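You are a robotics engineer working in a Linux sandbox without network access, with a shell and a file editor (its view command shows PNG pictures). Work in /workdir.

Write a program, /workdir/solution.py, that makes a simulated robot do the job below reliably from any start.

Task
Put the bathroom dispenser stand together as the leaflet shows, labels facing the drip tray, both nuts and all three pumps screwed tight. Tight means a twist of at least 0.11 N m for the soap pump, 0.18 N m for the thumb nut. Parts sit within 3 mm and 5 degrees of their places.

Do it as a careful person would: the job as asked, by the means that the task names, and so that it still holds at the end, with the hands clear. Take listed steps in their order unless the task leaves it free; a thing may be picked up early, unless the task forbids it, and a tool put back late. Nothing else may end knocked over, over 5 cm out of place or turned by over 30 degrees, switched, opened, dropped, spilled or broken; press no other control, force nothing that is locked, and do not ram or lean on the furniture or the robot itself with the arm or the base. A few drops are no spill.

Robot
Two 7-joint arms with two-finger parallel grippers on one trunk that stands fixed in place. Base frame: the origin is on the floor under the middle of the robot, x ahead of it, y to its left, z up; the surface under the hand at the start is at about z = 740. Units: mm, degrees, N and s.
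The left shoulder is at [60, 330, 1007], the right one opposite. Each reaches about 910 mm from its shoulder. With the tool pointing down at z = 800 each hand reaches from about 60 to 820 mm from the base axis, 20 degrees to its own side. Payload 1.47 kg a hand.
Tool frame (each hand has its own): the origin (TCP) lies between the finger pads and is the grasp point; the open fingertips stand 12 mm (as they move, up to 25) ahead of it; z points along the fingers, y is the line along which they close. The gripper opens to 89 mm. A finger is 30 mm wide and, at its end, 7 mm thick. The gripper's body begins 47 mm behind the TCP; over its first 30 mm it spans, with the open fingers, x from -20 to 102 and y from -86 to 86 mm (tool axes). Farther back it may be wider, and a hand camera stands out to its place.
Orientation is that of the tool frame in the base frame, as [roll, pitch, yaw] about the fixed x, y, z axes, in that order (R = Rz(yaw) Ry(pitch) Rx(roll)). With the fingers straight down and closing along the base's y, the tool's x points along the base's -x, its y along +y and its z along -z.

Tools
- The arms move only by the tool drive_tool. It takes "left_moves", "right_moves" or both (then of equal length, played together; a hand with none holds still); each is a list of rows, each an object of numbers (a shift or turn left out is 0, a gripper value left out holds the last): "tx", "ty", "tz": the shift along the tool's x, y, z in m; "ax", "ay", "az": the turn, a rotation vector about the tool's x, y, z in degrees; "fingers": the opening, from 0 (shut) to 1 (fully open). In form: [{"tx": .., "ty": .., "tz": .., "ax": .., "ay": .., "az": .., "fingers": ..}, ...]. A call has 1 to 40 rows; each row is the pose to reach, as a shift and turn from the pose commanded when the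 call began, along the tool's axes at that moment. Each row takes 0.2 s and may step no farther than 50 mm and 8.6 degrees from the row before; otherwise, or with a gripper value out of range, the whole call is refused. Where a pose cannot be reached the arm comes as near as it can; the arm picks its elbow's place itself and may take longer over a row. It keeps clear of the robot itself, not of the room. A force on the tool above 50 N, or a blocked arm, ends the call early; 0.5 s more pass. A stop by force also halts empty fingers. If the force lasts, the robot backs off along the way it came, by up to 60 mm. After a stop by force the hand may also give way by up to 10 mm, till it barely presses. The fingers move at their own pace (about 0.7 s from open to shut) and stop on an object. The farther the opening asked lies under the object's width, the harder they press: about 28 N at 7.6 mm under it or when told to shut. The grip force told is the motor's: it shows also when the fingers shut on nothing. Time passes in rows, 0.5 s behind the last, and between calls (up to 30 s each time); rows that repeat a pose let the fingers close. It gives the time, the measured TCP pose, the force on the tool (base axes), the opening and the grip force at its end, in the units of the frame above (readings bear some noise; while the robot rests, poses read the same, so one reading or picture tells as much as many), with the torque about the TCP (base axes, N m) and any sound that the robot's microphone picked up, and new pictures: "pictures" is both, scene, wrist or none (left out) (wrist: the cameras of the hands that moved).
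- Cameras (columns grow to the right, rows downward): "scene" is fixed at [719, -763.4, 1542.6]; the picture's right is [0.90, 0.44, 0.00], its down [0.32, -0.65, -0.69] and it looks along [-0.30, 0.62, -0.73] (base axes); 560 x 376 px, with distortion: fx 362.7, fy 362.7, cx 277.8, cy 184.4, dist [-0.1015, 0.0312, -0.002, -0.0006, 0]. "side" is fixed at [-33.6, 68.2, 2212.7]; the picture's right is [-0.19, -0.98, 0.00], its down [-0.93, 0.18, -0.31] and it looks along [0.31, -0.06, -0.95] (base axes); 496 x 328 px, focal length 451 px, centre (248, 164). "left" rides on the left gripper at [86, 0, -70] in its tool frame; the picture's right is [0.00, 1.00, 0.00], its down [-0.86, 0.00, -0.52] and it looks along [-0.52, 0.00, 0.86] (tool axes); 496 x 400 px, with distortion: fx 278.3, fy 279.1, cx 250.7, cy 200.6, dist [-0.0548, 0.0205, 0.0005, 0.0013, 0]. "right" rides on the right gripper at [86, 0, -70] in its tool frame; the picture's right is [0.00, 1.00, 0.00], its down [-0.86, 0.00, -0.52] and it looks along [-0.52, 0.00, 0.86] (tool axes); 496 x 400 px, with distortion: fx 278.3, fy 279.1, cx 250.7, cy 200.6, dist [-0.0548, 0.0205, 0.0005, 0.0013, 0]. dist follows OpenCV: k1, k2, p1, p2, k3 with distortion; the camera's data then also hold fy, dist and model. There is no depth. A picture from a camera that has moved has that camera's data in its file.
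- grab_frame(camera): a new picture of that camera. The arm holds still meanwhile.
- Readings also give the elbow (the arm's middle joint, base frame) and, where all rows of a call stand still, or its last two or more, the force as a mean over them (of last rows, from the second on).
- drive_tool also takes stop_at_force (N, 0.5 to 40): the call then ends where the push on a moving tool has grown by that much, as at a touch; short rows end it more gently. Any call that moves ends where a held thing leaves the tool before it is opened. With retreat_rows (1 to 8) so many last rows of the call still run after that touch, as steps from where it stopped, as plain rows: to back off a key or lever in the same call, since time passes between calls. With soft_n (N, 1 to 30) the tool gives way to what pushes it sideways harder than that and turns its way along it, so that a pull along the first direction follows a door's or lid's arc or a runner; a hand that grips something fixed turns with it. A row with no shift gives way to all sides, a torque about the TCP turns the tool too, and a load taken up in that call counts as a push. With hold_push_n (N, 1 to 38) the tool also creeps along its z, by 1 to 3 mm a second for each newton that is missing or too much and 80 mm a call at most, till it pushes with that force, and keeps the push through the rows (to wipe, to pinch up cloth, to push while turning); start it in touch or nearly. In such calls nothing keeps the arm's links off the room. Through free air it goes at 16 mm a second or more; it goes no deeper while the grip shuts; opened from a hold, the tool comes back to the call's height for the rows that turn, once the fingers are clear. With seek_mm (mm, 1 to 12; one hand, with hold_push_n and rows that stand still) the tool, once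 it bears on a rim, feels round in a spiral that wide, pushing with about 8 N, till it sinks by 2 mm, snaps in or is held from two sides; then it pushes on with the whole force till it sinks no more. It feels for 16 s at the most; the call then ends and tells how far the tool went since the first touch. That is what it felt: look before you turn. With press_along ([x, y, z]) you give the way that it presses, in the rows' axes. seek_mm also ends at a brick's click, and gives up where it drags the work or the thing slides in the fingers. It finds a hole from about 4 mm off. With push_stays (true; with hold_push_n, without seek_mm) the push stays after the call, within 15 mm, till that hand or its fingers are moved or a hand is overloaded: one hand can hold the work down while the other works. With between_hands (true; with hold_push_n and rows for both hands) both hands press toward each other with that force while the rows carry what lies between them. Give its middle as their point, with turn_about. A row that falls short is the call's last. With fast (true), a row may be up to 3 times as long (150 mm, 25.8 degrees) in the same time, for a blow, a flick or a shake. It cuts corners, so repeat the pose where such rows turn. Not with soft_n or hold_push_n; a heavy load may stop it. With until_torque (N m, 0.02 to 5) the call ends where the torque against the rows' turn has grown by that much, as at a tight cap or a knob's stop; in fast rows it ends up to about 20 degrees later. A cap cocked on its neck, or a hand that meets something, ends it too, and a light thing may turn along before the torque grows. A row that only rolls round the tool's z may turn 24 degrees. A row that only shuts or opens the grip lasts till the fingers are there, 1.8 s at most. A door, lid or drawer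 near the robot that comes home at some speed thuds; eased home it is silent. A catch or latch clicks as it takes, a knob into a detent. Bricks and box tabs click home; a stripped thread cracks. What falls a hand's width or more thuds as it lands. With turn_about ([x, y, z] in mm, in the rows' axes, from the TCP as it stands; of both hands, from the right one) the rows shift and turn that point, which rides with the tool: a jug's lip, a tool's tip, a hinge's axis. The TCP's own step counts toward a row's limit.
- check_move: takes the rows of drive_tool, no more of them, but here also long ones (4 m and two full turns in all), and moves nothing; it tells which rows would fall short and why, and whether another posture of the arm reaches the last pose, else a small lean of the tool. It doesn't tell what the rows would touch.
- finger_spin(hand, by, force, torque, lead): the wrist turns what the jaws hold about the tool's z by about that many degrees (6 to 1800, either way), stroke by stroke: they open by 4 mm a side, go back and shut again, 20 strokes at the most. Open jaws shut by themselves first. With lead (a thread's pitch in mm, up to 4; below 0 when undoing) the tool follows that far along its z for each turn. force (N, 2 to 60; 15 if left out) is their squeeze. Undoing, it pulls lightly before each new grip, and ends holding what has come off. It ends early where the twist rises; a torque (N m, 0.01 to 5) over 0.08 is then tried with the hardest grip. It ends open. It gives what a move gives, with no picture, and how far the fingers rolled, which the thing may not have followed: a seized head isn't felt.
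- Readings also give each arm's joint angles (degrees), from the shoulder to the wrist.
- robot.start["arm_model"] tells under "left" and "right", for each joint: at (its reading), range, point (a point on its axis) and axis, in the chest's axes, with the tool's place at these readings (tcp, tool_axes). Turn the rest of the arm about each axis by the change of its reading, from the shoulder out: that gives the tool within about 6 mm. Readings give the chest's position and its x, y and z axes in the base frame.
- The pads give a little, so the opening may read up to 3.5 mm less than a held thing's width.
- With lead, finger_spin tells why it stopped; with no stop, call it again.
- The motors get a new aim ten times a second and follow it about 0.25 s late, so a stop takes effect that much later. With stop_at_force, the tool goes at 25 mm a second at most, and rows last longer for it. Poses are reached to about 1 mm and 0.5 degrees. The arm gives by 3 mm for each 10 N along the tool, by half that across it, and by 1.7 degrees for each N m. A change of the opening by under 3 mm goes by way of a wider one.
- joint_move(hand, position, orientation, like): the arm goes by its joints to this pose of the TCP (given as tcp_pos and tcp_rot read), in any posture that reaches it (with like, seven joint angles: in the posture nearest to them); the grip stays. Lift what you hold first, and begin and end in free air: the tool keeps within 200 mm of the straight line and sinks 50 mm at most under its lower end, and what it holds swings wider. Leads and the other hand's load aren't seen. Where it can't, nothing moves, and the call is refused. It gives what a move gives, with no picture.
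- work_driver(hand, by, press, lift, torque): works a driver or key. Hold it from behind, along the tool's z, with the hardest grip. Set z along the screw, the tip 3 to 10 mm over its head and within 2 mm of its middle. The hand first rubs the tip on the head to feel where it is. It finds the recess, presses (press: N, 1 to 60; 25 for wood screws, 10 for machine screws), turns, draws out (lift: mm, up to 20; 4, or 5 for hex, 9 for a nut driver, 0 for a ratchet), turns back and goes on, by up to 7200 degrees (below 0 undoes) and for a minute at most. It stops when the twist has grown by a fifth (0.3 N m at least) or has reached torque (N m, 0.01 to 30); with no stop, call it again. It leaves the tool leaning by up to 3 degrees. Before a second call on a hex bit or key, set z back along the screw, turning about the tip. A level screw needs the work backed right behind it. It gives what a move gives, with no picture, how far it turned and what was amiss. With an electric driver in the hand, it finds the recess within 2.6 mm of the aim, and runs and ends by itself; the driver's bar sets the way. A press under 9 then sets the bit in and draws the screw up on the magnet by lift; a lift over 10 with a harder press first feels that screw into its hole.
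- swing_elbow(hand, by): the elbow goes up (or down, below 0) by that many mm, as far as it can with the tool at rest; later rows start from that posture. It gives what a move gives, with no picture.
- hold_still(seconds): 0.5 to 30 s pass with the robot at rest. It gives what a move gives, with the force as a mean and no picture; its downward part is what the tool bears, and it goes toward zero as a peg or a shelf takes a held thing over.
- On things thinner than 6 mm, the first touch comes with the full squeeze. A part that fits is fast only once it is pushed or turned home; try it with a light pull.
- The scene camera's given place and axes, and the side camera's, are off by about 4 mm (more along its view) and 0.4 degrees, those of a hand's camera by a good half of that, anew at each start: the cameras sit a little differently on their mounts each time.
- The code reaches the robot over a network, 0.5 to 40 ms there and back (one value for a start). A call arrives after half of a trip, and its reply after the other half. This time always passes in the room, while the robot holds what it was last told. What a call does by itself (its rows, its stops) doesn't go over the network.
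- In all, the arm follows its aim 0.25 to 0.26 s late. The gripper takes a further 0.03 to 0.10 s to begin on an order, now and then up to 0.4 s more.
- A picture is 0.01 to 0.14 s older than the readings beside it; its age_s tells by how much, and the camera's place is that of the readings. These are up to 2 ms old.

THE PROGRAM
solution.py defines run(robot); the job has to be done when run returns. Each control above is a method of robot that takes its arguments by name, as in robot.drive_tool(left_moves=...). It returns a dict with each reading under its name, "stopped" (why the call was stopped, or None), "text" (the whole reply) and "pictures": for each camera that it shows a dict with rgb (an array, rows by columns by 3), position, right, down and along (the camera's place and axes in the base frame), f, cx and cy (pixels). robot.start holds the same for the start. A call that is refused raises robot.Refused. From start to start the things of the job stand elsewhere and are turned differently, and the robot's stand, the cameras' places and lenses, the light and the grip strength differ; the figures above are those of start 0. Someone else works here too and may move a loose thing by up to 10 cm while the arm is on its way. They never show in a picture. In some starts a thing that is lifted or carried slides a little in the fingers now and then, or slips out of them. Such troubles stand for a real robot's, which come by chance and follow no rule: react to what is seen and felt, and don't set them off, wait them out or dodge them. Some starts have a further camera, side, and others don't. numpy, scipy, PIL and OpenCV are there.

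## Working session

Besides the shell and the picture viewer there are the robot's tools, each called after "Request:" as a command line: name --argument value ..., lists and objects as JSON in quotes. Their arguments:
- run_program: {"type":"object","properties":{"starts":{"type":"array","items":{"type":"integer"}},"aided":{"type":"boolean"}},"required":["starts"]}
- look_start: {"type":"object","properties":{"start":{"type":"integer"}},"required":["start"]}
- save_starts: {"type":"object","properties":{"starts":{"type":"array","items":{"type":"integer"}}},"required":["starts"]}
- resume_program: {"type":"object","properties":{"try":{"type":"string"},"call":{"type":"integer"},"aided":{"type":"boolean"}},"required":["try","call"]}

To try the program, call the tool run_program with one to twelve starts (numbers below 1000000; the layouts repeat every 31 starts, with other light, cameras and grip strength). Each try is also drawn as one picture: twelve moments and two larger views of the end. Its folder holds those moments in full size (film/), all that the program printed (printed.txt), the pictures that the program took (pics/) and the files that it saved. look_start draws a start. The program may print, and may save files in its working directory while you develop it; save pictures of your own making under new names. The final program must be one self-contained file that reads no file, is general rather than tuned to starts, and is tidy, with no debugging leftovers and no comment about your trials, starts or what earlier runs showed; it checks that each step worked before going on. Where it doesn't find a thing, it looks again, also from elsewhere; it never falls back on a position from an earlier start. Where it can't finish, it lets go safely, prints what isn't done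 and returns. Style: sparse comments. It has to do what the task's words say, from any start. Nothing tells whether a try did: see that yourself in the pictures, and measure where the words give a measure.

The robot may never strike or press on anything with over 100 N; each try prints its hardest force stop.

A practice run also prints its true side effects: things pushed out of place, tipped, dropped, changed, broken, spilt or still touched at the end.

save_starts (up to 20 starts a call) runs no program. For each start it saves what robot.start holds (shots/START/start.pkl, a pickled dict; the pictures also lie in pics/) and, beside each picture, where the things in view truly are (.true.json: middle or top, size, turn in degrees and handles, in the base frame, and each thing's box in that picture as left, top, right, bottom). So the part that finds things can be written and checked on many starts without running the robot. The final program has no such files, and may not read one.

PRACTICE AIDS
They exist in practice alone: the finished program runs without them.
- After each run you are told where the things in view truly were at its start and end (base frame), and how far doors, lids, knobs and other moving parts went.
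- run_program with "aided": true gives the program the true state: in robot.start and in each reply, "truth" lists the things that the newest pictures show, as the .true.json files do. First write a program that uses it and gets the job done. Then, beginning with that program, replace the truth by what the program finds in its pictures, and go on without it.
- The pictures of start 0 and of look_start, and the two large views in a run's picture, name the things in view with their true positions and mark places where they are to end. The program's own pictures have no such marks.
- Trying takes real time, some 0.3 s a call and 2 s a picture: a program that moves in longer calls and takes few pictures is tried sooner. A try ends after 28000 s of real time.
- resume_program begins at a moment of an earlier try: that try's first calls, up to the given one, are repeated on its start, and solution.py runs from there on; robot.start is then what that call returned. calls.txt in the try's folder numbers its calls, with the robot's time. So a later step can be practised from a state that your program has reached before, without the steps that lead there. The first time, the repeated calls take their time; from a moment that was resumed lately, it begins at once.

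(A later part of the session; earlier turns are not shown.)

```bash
            yield f"pump of the {bottle.name}", self.fasten, self.pumps, target, PUMP_HOME, PUMP_THREAD


def run(robot):
    job = Job(robot)
    steps = list(job.steps())
    try:
        while steps:
            job.insist(*steps[0][1:])
            steps.pop(0)
    except Trouble:
        print("Not done:", ", ".join(step[0] for step in steps))
    with contextlib.suppress(Trouble):
        job.park()
E
sed -i 's/^import copy$/import contextlib\nimport copy/' src/p1_geometry.py
cat > tools/mock.py <<'E'
# kinematic mock: perception replaced by truth; usage: mock.py layouts...
exec(open('/workdir/tools/dev.py').read())
exec([l for l in open('/workdir/src/x_lab.py') if l.startswith('ARM_MODEL')][0])
import re,traceback
VERB=os.environ.get('V')
def layout(n):
    T={}
    for f in glob.glob(f'/workdir/shots/{n}/pics/*.true.json'):
        for t in json.load(open(f))['things']: T[(t['name'],tuple(t['centre']))]=t
    for d in glob.glob(f'/workdir/runs/018_start{n}'):
        for t in truths(d):
            if t['name'] in('leaflet','pump holder'): T[(t['name'],tuple(t['centre']))]=t
    return list(T.values())
class Refused(Exception): pass
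class FakeView:
    def __init__(s,p,m,tool,*a): s.eye=apply(tool,CAMERA[:3,3])
    def sees(s,p,b): return np.ones(len(p),bool)
class Robot:
    Refused=Refused
    def __init__(s):
        s.st={'chest axes':np.eye(3),'chest position':[0,0,1007],'arm_model':ARM_MODEL,'stopped':None,'pictures':{'left':0,'right':0}}
        s.t=0;s.calls=0;s.pics=0;s.ch={};s.P={};s.turned=0;s.worst=(99,)
        for h in('left','right'):
            s.ch[h]=Chain(ARM_MODEL[h],shift(z=1007)); s.set(h,np.array(ARM_MODEL[h]['at'])); s.st[h+'_grip_width']=89; s.st[h+'_ft_force']=[0,0,0]; s.st[h+'_torque']=[0,0,.3]
        s.start=dict(s.st)
    def set(s,h,q,P=None):
        P=s.ch[h].forward(q[None])[0] if P is None else P; s.P[h]=P
        s.st.update({h+'_tcp_pos':P[:3,3].copy(),h+'_tcp_rot':Rotation.from_matrix(P[:3,:3]).as_euler('xyz',degrees=True),h+'_joint angles':q})
    def grab_frame(s,camera): s.pics+=1; s.t+=.3; return dict(s.st)
    def joint_move(s,hand,position,orientation,like): s.set(hand,np.array(like)); s.t+=4; return dict(s.st)
    def drive_tool(s,left_moves=None,right_moves=None,**o):
        h='left' if left_moves else 'right'; P0=prev=s.P[h]; s.calls+=1; s.t+=.5; s.st['stopped']=None
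        for r in left_moves or right_moves:
            P=P0@shift(r['tx']*1e3,r['ty']*1e3,r['tz']*1e3)@turn(r['ax'],r['ay'],r['az']); d=inverse(prev)@P; a=rotation_between(np.eye(4),d)
            if norm(d[:3,3])>50 or norm(a)>(24 if norm(a[:2])+norm(d[:3,3])<1e-6 else 8.6): raise RuntimeError(f'row too long {d[:3,3]} {a}')
            q=s.ch[h].solve(P,s.st[h+'_joint angles'],spare=0)[0]
            if np.isnan(q[0]) or np.abs(q-s.st[h+'_joint angles']).max()>30: print('   IK jump',q.round(),s.st[h+'_joint angles'].round()); q=s.st[h+'_joint angles'] if np.isnan(q[0]) else q
            s.t+=max(.2,norm(d[:3,3])/25*('stop_at_force' in o)); s.set(h,q,P); prev=P
            w=r['fingers']*89; w=max(w,s.width) if w==0 and s.st[h+'_grip_width']>0 and (len(left_moves or right_moves)==1 or s.shut) else w
            if abs(w-s.st[h+'_grip_width'])>1: s.t+=.8
            s.shut=r['fingers']==0 and w>0; s.st[h+'_grip_width']=w
            if 'until_torque' in o:
                s.turned+=a[2]
                if s.turned>s.need: s.st['stopped']='tight'; break
        return dict(s.st)
    width=0;shut=False
View=FakeView
fit=best_fit=settle=edge_support=shade_support=lambda *a,**k:.8
calibrate=lambda *a,**k:None
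def find_label(b,k):
    b.label_found=any(unit(v.eye-b.middle)@-b.pose[:3,1]>.3 for v in b.views) or len(b.views)>15; return -b.pose[None,:3,1]
def search(thing,*a):
    thing.pose=thing.truth if thing.pose is None else thing.pose; return 0 if thing.pose is None else .8
def wrap(cls,name,before):
    f=getattr(cls,name)
    def g(self,*a,**k): before(self,*a); return f(self,*a,**k)
    setattr(cls,name,g)
LOG=[]
def on_take(j,t,p): R.width=p.grasp.width; LOG.append(f"{t.name.split()[-1][:4]}:{p.arm.side[0]}{angle_between(-(t.pose@p.grasp.pose)[:3,2],UP):.0f}"+('' if p.grasp.cost<2.5 else f'w{p.grasp.width:.0f}')+('' if p.lift[2]==45 else 'x'))
def on_put(j,t,g,p): LOG[-1]+=('' if p.target.base else '*')+(f">{angle_between(-(p.target.poses[p.index]@g.pose)[:3,2],UP):.0f}" if isinstance(t,Pump) else '')
def on_screw(j,p,th): R.width=th.width; R.turned=0; R.need=715 if th.lift else 2300
wrap(Job,'take',on_take); wrap(Job,'put',on_put); wrap(Job,'screw',on_screw)
def setup(job,n,rng):
    T=layout(n); by=lambda nm:[t for t in T if t['name'].startswith(nm)]
    for t in job.things: t.truth=None
    for t,nm in [(job.stand,'dispenser'),(job.tray,'drip'),(job.bar,'lock'),(job.holder,'pump holder')]+[(b,b.name) for b in job.bottles]:
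        if by(nm): t.truth=tpose(by(nm)[0])
    for b in job.bottles:
        if b.truth is None: b.truth=upright(560,330,10)
    for t,u in zip(job.nuts,by('thumb')): t.truth=tpose(u)
    u=by('leaflet'); job.leaflet.truth=(upright(*u[0]['centre'][:2],u[0]['yaw']) if u else upright(max(t['centre'][0] for t in T if t['centre'][1]>50)+210,300,-90))@shift(y=-94)@Leaflet.rests[0]
    done=[]
    for t in job.things:
        if t.truth is not None: c=copy.copy(t); c.pose=t.truth; done.append(c)
    for t,u in zip(job.pumps,by('soap')):
        c=[]
        for yaw in rng.permutation(36)*10:
            for roll in (78,-78):
                P=turn(z=yaw)@turn(x=u['tilt'])@turn(z=roll); P[:3,3]=u['centre']-P[:3,:3]@t.bounds.mid
                g=gaps(apply(P,t.skin(5)),0,done,table=0).min(); c.append((min(g,0)-(0 if u['centre'][2]<761 or g<3 else 1),P))
        t.truth=max(c,key=lambda x:x[0])[1]; c=copy.copy(t); c.pose=t.truth; done.append(c)
_init=Job.__init__
for n in map(int,sys.argv[1:]):
    R=Robot(); LOG.clear(); J=[]
    def init(self,r): _init(self,r); setup(self,n%31,np.random.default_rng(n)); J.append(self)
    Job.__init__=init; t0=time.time()
    _pd=globals().get('_pd') or plan_drag
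    def plan_drag(*a):
        p=_pd(*a); LOG.append('drag?' if p is None else f"drag{p[2][:2].astype(int).tolist()}{len(p[4])}".replace(' ','')); return p
    try: run(R)
    except Exception: traceback.print_exc(limit=-3)
    print(n,f'cpu{time.time()-t0:.0f} t{R.t:.0f} c{R.calls} p{R.pics}',' '.join(LOG),flush=True)
E
timeout 500 python3 tools/mock.py 29 0
```

```text
Traceback (most recent call last):
  File "/workdir/tools/mock.py", line 2, in <module>
    exec(open('/workdir/tools/dev.py').read())
    ~~~~^^^^^^^^^^^^^^^^^^^^^^^^^^^^^^^^^^^^^^
  File "<string>", line 6, in <module>
  File "/tmp/_lib.py", line 346, in <module>
    class Pump(Thing):
  File "/tmp/_lib.py", line 355, in Pump
    set_downs = [rests[0] @ turn(z=roll) for roll in (78, -78)]
                 ^^^^^
NameError: name 'rests' is not defined
```

```bash
cd /workdir; ls; ls src tools; wc -l src/*.py tools/*.py; cat src/p1_geometry.py src/p2_parts.py
```

```text
__pycache__
pics
runs
shots
solution.py
src
start0
tools
view
src:
e1.py
e10.py
e11.py
e12.py
e13.py
e14.py
e2.py
e3.py
e4.py
e5.py
e6.py
e7.py
e8.py
e9.py
p1_geometry.py
p2_parts.py
p3_fit.py
p4_arm.py
p5_room.py
p6_cell.py
p7_job.py
x_base.py
x_lab.py

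tools:
ba.py
bx.sh
det.py
dev.py
geo.py
last.sh
lay.py
mock.py
mont.py
opt.py
ov.py
snaps.py
    25 src/e1.py
    26 src/e10.py
    22 src/e11.py
    18 src/e12.py
    18 src/e13.py
    17 src/e14.py
    38 src/e2.py
    10 src/e3.py
    36 src/e4.py
    31 src/e5.py
    21 src/e6.py
    11 src/e7.py
    17 src/e8.py
    26 src/e9.py
   281 src/p1_geometry.py
   122 src/p2_parts.py
   327 src/p3_fit.py
   190 src/p4_arm.py
   326 src/p5_room.py
   197 src/p6_cell.py
   334 src/p7_job.py
    77 src/x_base.py
    72 src/x_lab.py
    55 tools/ba.py
    20 tools/det.py
    43 tools/dev.py
    32 tools/geo.py
    26 tools/lay.py
    92 tools/mock.py
    10 tools/mont.py
    15 tools/opt.py
    13 tools/ov.py
    15 tools/snaps.py
  2563 total
"""Assembles the bathroom dispenser stand. Units: mm, degrees, N; poses are 4 x 4 matrices."""
import collections
import contextlib
import copy
import functools
import itertools

import cv2
import numpy as np
from scipy import ndimage
from scipy.spatial.transform import Rotation

TABLE = 740.0
OPEN = 89.0
UP = np.array([0.0, 0.0, 1.0])


class Trouble(Exception):
    """A step did not work."""


# ---------------------------------------------------------------- poses

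def norm(v):
    v = np.asarray(v)
    return np.sqrt(np.einsum("...i,...i", v, v))


def unit(v):
    v = np.asarray(v, float)
    return v / np.maximum(norm(v), 1e-9)[..., None]


def frame(axes=np.eye(3), origin=(0, 0, 0)):
    pose = np.eye(4)
    pose[:3, :3], pose[:3, 3] = axes, origin
    return pose


def shift(x=0, y=0, z=0):
    return frame(origin=(x, y, z))


def turn(x=0, y=0, z=0):
    return frame(Rotation.from_rotvec([x, y, z], degrees=True).as_matrix())


def upright(x, y, yaw=0, z=TABLE):
    return shift(x, y, z) @ turn(z=yaw)


def inverse(pose):
    return frame(pose[:3, :3].T, -pose[:3, :3].T @ pose[:3, 3])


def apply(pose, points):
    return np.asarray(points, float) @ pose[:3, :3].T + pose[:3, 3]


def rotation_between(a, b):
    return Rotation.from_matrix(b[:3, :3] @ a[:3, :3].T).as_rotvec(degrees=True)


def yaw_of(pose):
    return np.degrees(np.arctan2(pose[1, 0], pose[0, 0]))


def angle_between(a, b):
    return np.degrees(np.arccos(np.clip(unit(a) @ unit(b), -1, 1)))


def nudged(pose, twist):
    """The pose shifted, and turned about its own origin, in base axes."""
    return frame(turn(*twist[3:])[:3, :3] @ pose[:3, :3], pose[:3, 3] + twist[:3])


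def ramp(values, low, high):
    return np.clip((values - low) / (high - low), 0, 1)


def blend(a, b, part):
    return nudged(a, part * np.r_[b[:3, 3] - a[:3, 3], rotation_between(a, b)])


def aimed(z, x):
    """Axes with this z, and with x as near to the given one as can be."""
    z = unit(z)
    y = unit(np.cross(z, x))
    return np.c_[np.cross(y, z), y, z]


def lattice(*axes):
    return np.array(list(itertools.product(*axes)), float)


# ---------------------------------------------------------------- solids
# An outline is a set of rows: point, normal of the plane through eye and edge, tone.
# The tone is -1 where the inside is darker than the outside, 1 where lighter, else 0.

NO_EDGES = np.zeros((0, 7))


def edge_rows(points, tangents, outward, eye, tone):
    normals = unit(np.cross(points - eye, tangents))
    normals *= np.where(np.sum(normals * outward, -1) < 0, -1, 1)[:, None]
    return np.c_[points, normals, np.full(len(points), tone)]


def line_rows(a, b, outward, eye, tone, gap):
    count = max(1, int(norm(b - a) / gap))
    parts = (np.arange(count)[:, None] + 0.5) / count
    return edge_rows(a + parts * (b - a), b - a, outward, eye, tone)


def circle(count):
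    angles = np.arange(count) * 2 * np.pi / count
    return np.c_[np.cos(angles), np.sin(angles), np.zeros(count)]


class Box:
    def __init__(self, x, y, z, tone=0, fillet=0, edges=True):
        spans = np.array([s if np.ndim(s) else (-s, s) for s in (x, y, z)], float)
        self.mid, self.half = spans.mean(1), np.ptp(spans, axis=1) / 2
        self.tone, self.fillet, self.edges = tone, fillet, edges
        self.corners = self.mid + self.half * lattice(*[(-1, 1)] * 3)

    def distance(self, points):
        d = np.abs(points - self.mid) - self.half
        return norm(np.maximum(d, 0)) + np.minimum(d.max(-1), 0)

    def entry(self, eye, rays):
        """The multiple of each ray at which it enters; infinite where it misses."""
        half = self.half - min(0.4 + 0.6 * self.fillet, 0.8 * self.half.min())
        a, b = (self.mid - half - eye) / rays, (self.mid + half - eye) / rays
        enter = np.maximum(np.minimum(a, b).max(1), 0)
        return np.where(enter < np.maximum(a, b).min(1), enter, np.inf)

    def outline(self, eye, gap):
        rows, core, axes = [NO_EDGES], self.half - self.fillet, np.eye(3)
        for k, si, sj in itertools.product(range(3 * self.edges), (-1, 1), (-1, 1)):
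            ni, nj = si * axes[k - 1], sj * axes[k - 2]
            mid, along = self.mid + (ni + nj) * core, axes[k] * core
            facing = sum(n @ (eye - mid) > 0 for n in (ni, nj))
            if facing == 1 or facing == 2 and not self.fillet:
                new = line_rows(mid - along, mid + along, ni + nj, eye, self.tone * (facing == 1), gap)
                new[:, :3] += self.fillet * new[:, 3:6]
                rows.append(new)
        return np.vstack(rows)

    def skin(self, gap):
        points = lattice(*[np.linspace(-h, h, int(2 * h / gap) + 2) for h in self.half])
        return self.mid + points[np.isclose(np.abs(points), self.half).any(1)]


class Cylinder:
    def __init__(self, radius, z, x=0, y=0, tone=0, edges=True):
        self.radius, self.mid, self.half = radius, np.array([x, y, np.mean(z)]), np.ptp(z) / 2
        self.tone, self.edges = tone, edges
        self.corners = np.vstack([self.mid + radius * circle(16) + s * self.half * UP for s in (-1, 1)])

    def distance(self, points):
        p = points - self.mid
        r, z = norm(p[..., :2]) - self.radius, np.abs(p[..., 2]) - self.half
        return np.hypot(np.maximum(r, 0), np.maximum(z, 0)) + np.minimum(np.maximum(r, z), 0)

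    def entry(self, eye, rays):
        o = eye - self.mid
        a, b = np.sum(rays[:, :2] ** 2, 1), rays[:, :2] @ o[:2]
        root = np.sqrt(np.maximum(b * b - a * (o[:2] @ o[:2] - (self.radius - 0.4) ** 2), 0))
        caps = (np.array([[-1], [1]]) * (self.half - 0.4) - o[2]) / rays[:, 2]
        enter = np.maximum(np.maximum((-b - root) / a, caps.min(0)), 0)
        return np.where(enter < np.minimum((-b + root) / a, caps.max(0)), enter, np.inf)

    def outline(self, eye, gap):
        rows, o = [NO_EDGES], eye - self.mid
        if not self.edges:
            return NO_EDGES
        ring = circle(max(10, int(6.3 * self.radius / gap)))
        for s in (-1, 1):
            points = self.mid + self.radius * ring + s * self.half * UP
            side, cap = ring @ o > self.radius, s * o[2] > self.half
            new = edge_rows(points, np.cross(UP, ring), ring + s * UP, eye, self.tone)
            rows.append(new[(side != cap) | (cap and not self.tone)])
            if norm(o[:2]) > self.radius:
                a = np.arctan2(o[1], o[0]) + s * np.arccos(self.radius / norm(o[:2]))
                out = np.array([np.cos(a), np.sin(a), 0])
                mid = self.mid + self.radius * out
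                rows.append(line_rows(mid - self.half * UP, mid + self.half * UP, out, eye, self.tone, gap))
        return np.vstack(rows)

    def skin(self, gap):
        ring = circle(max(4, int(6.3 * self.radius / gap) + 1)) * self.radius
        levels = np.linspace(-self.half, self.half, int(2 * self.half / gap) + 2)
        return np.vstack([self.mid + ring + z * UP for z in levels])


class Ring:
    """A round edge on a face that looks up."""

    def __init__(self, radius, z, x=0, y=0, tone=0):
        self.radius, self.mid, self.tone = radius, np.array([x, y, z]), tone

    def outline(self, eye, gap):
        if eye[2] < self.mid[2]:
            return NO_EDGES
        ring = circle(max(10, int(6.3 * self.radius / gap)))
        return edge_rows(self.mid + self.radius * ring, np.cross(UP, ring), ring, eye, self.tone)


class Patch:
    """A rectangular edge on a face; it shows from the side that u x v points to."""

    def __init__(self, mid, u, v, tone=0):
        self.mid, self.u, self.v = (np.array(a, float) for a in (mid, u, v))
        self.tone = tone

    def outline(self, eye, gap):
        if unit(np.cross(self.u, self.v)) @ unit(eye - self.mid) < 0.2:
            return NO_EDGES
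        sides = [(s * a, b) for a, b in ((self.u, self.v), (self.v, self.u)) for s in (-1, 1)]
        return np.vstack([line_rows(self.mid + a - b, self.mid + a + b, a, eye, self.tone, gap) for a, b in sides])


class Line:
    def __init__(self, a, b, outward, tone=0):
        self.a, self.b, self.outward = (np.array(v, float) for v in (a, b, outward))
        self.tone = tone

    def outline(self, eye, gap):
        return line_rows(self.a, self.b, self.outward, eye, self.tone, gap)


class Thing:
    """Solids give its bulk, marks its further edges, rests the ways in which it can lie on a table.

    Probes are pairs of a shade and the points that show it; holds are where fingers can take it.
    """
    name, colour, solids, marks, probes, holds = "", None, [], [], [], []
    rests, set_downs, period, mistaken_for, loose, sure = [np.eye(4)], [np.eye(4)], 180, (0,), True, 0.3

    def __init__(self, pose=None):
        self.pose, self.views, self.fitted = pose, [], False
        corners = np.vstack([s.corners for s in self.solids])
        self.bounds = Box(*np.c_[corners.min(0), corners.max(0)])

    @property
    def middle(self):
        return apply(self.pose, self.bounds.mid)

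    @property
    def corners(self):
        return apply(self.pose, np.vstack([s.corners for s in self.solids]))

    def distance(self, points, within=np.inf):
        local = apply(inverse(self.pose), points)
        d = self.bounds.distance(local)
        near = d < within
        if near.any():
            d[near] = np.min([s.distance(local[near]) for s in self.solids], 0)
        return d

    def entry(self, eye, rays):
        eye, rays = apply(inverse(self.pose), eye), rays @ self.pose[:3, :3] + 1e-9
        enter = self.bounds.entry(eye, rays)
        met = np.isfinite(enter)
        if met.any():
            enter[met] = np.min([s.entry(eye, rays[met]) for s in self.solids], 0)
        return enter

    def hides(self, eye, points):
        return self.entry(eye, points - eye) < 1

    def outline(self, eye, gap):
        eye = apply(inverse(self.pose), eye)
        rows = np.vstack([part.outline(eye, gap) for part in self.solids + self.marks])
        return np.c_[apply(self.pose, rows[:, :3]), rows[:, 3:6] @ self.pose[:3, :3].T, rows[:, 6]]

    @classmethod
    @functools.cache
    def skin(cls, gap):
        return np.vstack([s.skin(gap) for s in cls.solids])


# ---------------------------------------------------------------- the things
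# Each stands on its own z = 0. On the stand, x runs from the first bottle to the last
# and -y points to the tray. A bottle's label and a pump's spout also look along -y.
# A hold is: a point between the pads, the way they close, the width, how far past it the tips may go, and a cost.

PLATE, ROW, TRAY_ROW, POST_TOP, STUD_TOP, BOTTLE_TOP, BAR_TOP = 12.0, 22.0, -31.0, 108.0, 126.0, 117.0, 6.0
SOCKETS, POSTS = (-70.0, 0.0, 70.0), (-126.0, 126.0)


class Stand(Thing):
    name, colour, period, mistaken_for, loose = "stand", "steel", 360, (0, 180), False
    solids = ([Box(142, 55, (0, PLATE), fillet=4.5), Box(95, (TRAY_ROW - 21, TRAY_ROW + 21), (PLATE, 15), edges=False)]
              + [Box((x - 26.5, x + 26.5), (ROW - 26.5, ROW + 26.5), (PLATE, 33), edges=False) for x in SOCKETS]
              + [Cylinder(6.9, (PLATE, POST_TOP), x, ROW) for x in POSTS]
              + [Cylinder(3.1, (POST_TOP, STUD_TOP), x, ROW) for x in POSTS])
    marks = ([Patch((0, TRAY_ROW, 14), (93.2, 0, 0), (0, 19.4, 0))]
             + [Patch((x, ROW, 33.2), (24.7, 0, 0), (0, 24.7, 0)) for x in SOCKETS])
    probes = [("steel", lattice((-95, -45, -25, 25, 45, 95), (5, 22, 39), (30,))),
              ("steel", lattice(SOCKETS, (ROW - 25, ROW + 25), (30,))),
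              ("steel", np.r_[lattice((-120, -60, 0, 60, 120), (-53,), (10,)), lattice((-141, 141), (-30, 30), (10,))]),
              ("plain", np.r_[lattice((-120, 120), (-25,), (10,)), lattice((-155, 155), (-30,), (0,)),
                              lattice((-100, -30, 30, 100), (-70, 72), (0,))])]


class Bottle(Thing):
    period, mistaken_for, rests = 90, (0, 30, -30), [np.eye(4), shift(0, 50, 21.6) @ turn(x=90)]
    solids = [Box(21.6, 21.6, (0, 94.7), fillet=3), Cylinder(10.7, (94.7, BOTTLE_TOP))]
    marks = [Ring(7.6, BOTTLE_TOP, tone=-1)]
    holds = [((0, 0, z), way, 43.5, (14, 6), cost) for z, cost in ((76, 0), (55, 1)) for way in np.eye(3)[:2]]

    def __init__(self, name="bottle", colour="cream", pose=None):
        super().__init__(pose)
        self.name, self.colour, self.label_found = name, colour, False
        self.probes = [(colour, 16 * circle(8) + 90 * UP), (colour, np.r_[14 * circle(4) + 12 * UP, 14 * circle(4) + 50 * UP])]
        if colour == "cream":
            self.probes.append(("white", 15 * circle(8) + 92 * UP))


class Bar(Thing):
    name, colour, rests = "lock bar", "brass", [shift(z=14), np.eye(4)]
    solids = [Box(140, 19, (0, BAR_TOP), fillet=0.1)]
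    marks = [Ring(12.2, BAR_TOP, x) for x in SOCKETS] + [Ring(4.3, BAR_TOP, x) for x in POSTS]
    probes = [("brass", lattice((-135, -105, -35, 35, 105, 135), (-14, 14), (5,))),
              ("plain", lattice((-152, 152), (-12, 12), (0,)))]
    holds = [((x, 0, 3), (0, 1, 0), 38, (3.5, 1.5, -1), abs(x) / 30) for x in (0, -35, 35)]


class Tray(Thing):
    name, colour = "drip tray", "dark"
    solids = [Box(90, 17, (0, 16), tone=-1, fillet=5)]
    marks = [Patch((0, 0, 16), (88, 0, 0), (0, 14.5, 0), -1)]
    probes = [("dark", lattice(np.linspace(-84, 84, 8), (-12, 12), (10,)))]
    holds = [((x, 0, 13), (0, 1, 0), 34, (4, 2, -1), abs(x) / 40) for x in (0, -25, 25, -50, 50)]


class Nut(Thing):
    name, colour, period, sure = "thumb nut", "dark", 1, 0.45
    solids = [Cylinder(13, (3.7, 17.4)), Cylinder(7, (0, 3.7), edges=False)]
    probes = [("dark", 9 * circle(8) + 15 * UP), ("light", 22 * circle(8) + 10 * UP)]
    holds = [((0, 0, 10.5), way, 26.3, (6, 3, -1), 0) for way in circle(24)[:12]]


class Pump(Thing):
    name, colour, period, sure = "soap pump", "dark", 360, 0.4
    rests = ([shift(z=z) @ turn(x=tilt) @ shift(z=-70) for z, tilt in ((15.5, 102), (16, 90), (18, 76), (28, 102))]
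             + [turn(x=15), shift(z=100) @ turn(x=180)])
    solids = [Cylinder(15.7, (62.2, 78), tone=-1), Cylinder(11.4, (87, 100.2), tone=-1),
              Cylinder(4, (78, 87), edges=False), Cylinder(2.2, (0.6, 62.2), tone=1),
              Box(3.1, (-34, -9), (93.2, 99.4), tone=-1, fillet=2.9)]
    probes = [("dark", np.r_[11 * circle(4) + 70 * UP, 6 * circle(4) + 93 * UP]),
              ("tube", lattice((0,), (0,), (6, 14, 22, 30, 38, 46)))]
    set_downs = [rests[0] @ turn(z=roll) for roll in (78, -78)]
    holds = [((0, 0, z), way, *more) for way in circle(24)[:12] for z, *more in (
        (70, 31.6, (8, 4, 1), 0), (75, 31.6, (8, 4), 0.5), (93.5, 22.8, (5, 1), 3), (45, 4.4, (6,), 5), (15, 4.4, (6,), 6))]


class Holder(Thing):
    name, colour, loose = "pump holder", "wood", False
    solids = [Box(115, 35, (0, 12)), Box(115, 22, (62, 78)), Box((-115, -103), 22, (12, 62)), Box((103, 115), 22, (12, 62))]
    marks = [Ring(3, 78, x, tone=-1) for x in (-75, 0, 75)]
    probes = [("wood", lattice(np.linspace(-110, 110, 5), (-17, 17), (75,))),
              ("wood", lattice((-105, 0, 105), (-28, 28), (10,)))]


class Rest(Thing):
    name, colour, loose = "bar rest", "wood", False
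    solids = [Box(96, 30, (0, 14), edges=False)]


class Leaflet(Thing):
    name, colour, loose, period = "leaflet", "white", False, 360
    rests = [shift(z=5) @ turn(x=60)]
    solids = [Box(210, (-4, 297), (-150, 0), edges=False)]
    marks = [Patch((0, 148.5, 0), (210, 0, 0), (0, 148.5, 0), 1)]
    probes = [("white", lattice(np.linspace(-195, 195, 8), (12, 35), (0,))),
              ("white", lattice((-200, 200), (80, 140, 200, 280), (0,))),
              ("steel", lattice((-150, -50, 50, 150), (50, 65, 165, 180), (0,))),
              ("plain", lattice(np.linspace(-195, 195, 8), (-14,), (12,)))]


def finger_reach(opening):
    """How far the fingertips stand ahead of the TCP."""
    return np.sqrt(55 ** 2 - (opening / 2 - 9) ** 2) - 30


def finger_hulls(opening):
    tip, y = finger_reach(opening), opening / 2
    hulls = [lattice((-16, 15), (y - 0.5, y + 6.5), (tip - 45, tip - 0.5)),
             lattice((-9, 9), (y, y + 13), (tip - 45, tip - 12)),
             np.vstack([lattice((-17, 17), (y, y + 19), (tip - 38, tip - 52)),
                        lattice((-17, 17), (8, 54 + 0.38 * opening), (-45,))])]
    return [hull * [1, side, 1] for hull in hulls for side in (-1, 1)]


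class ShutFingers(Thing):
    solids = [Box(1, 1, 1, edges=False)]
    marks = [line for s in (-1, 1) for line in (
        Line((15, 2 * s, 22.8), (15, 5.4 * s, 22.8), UP, -1), Line((15, 6.1 * s, 22), (15, 6.1 * s, 12), (0, s, 0), -1),
        Line((8.6, 8 * s, 11.8), (8.6, 12 * s, 11.8), UP, -1),
        Line((8.6, 12.8 * s, 11), (8.6, 12.8 * s, -3), (0, s, 0), -1))]
```

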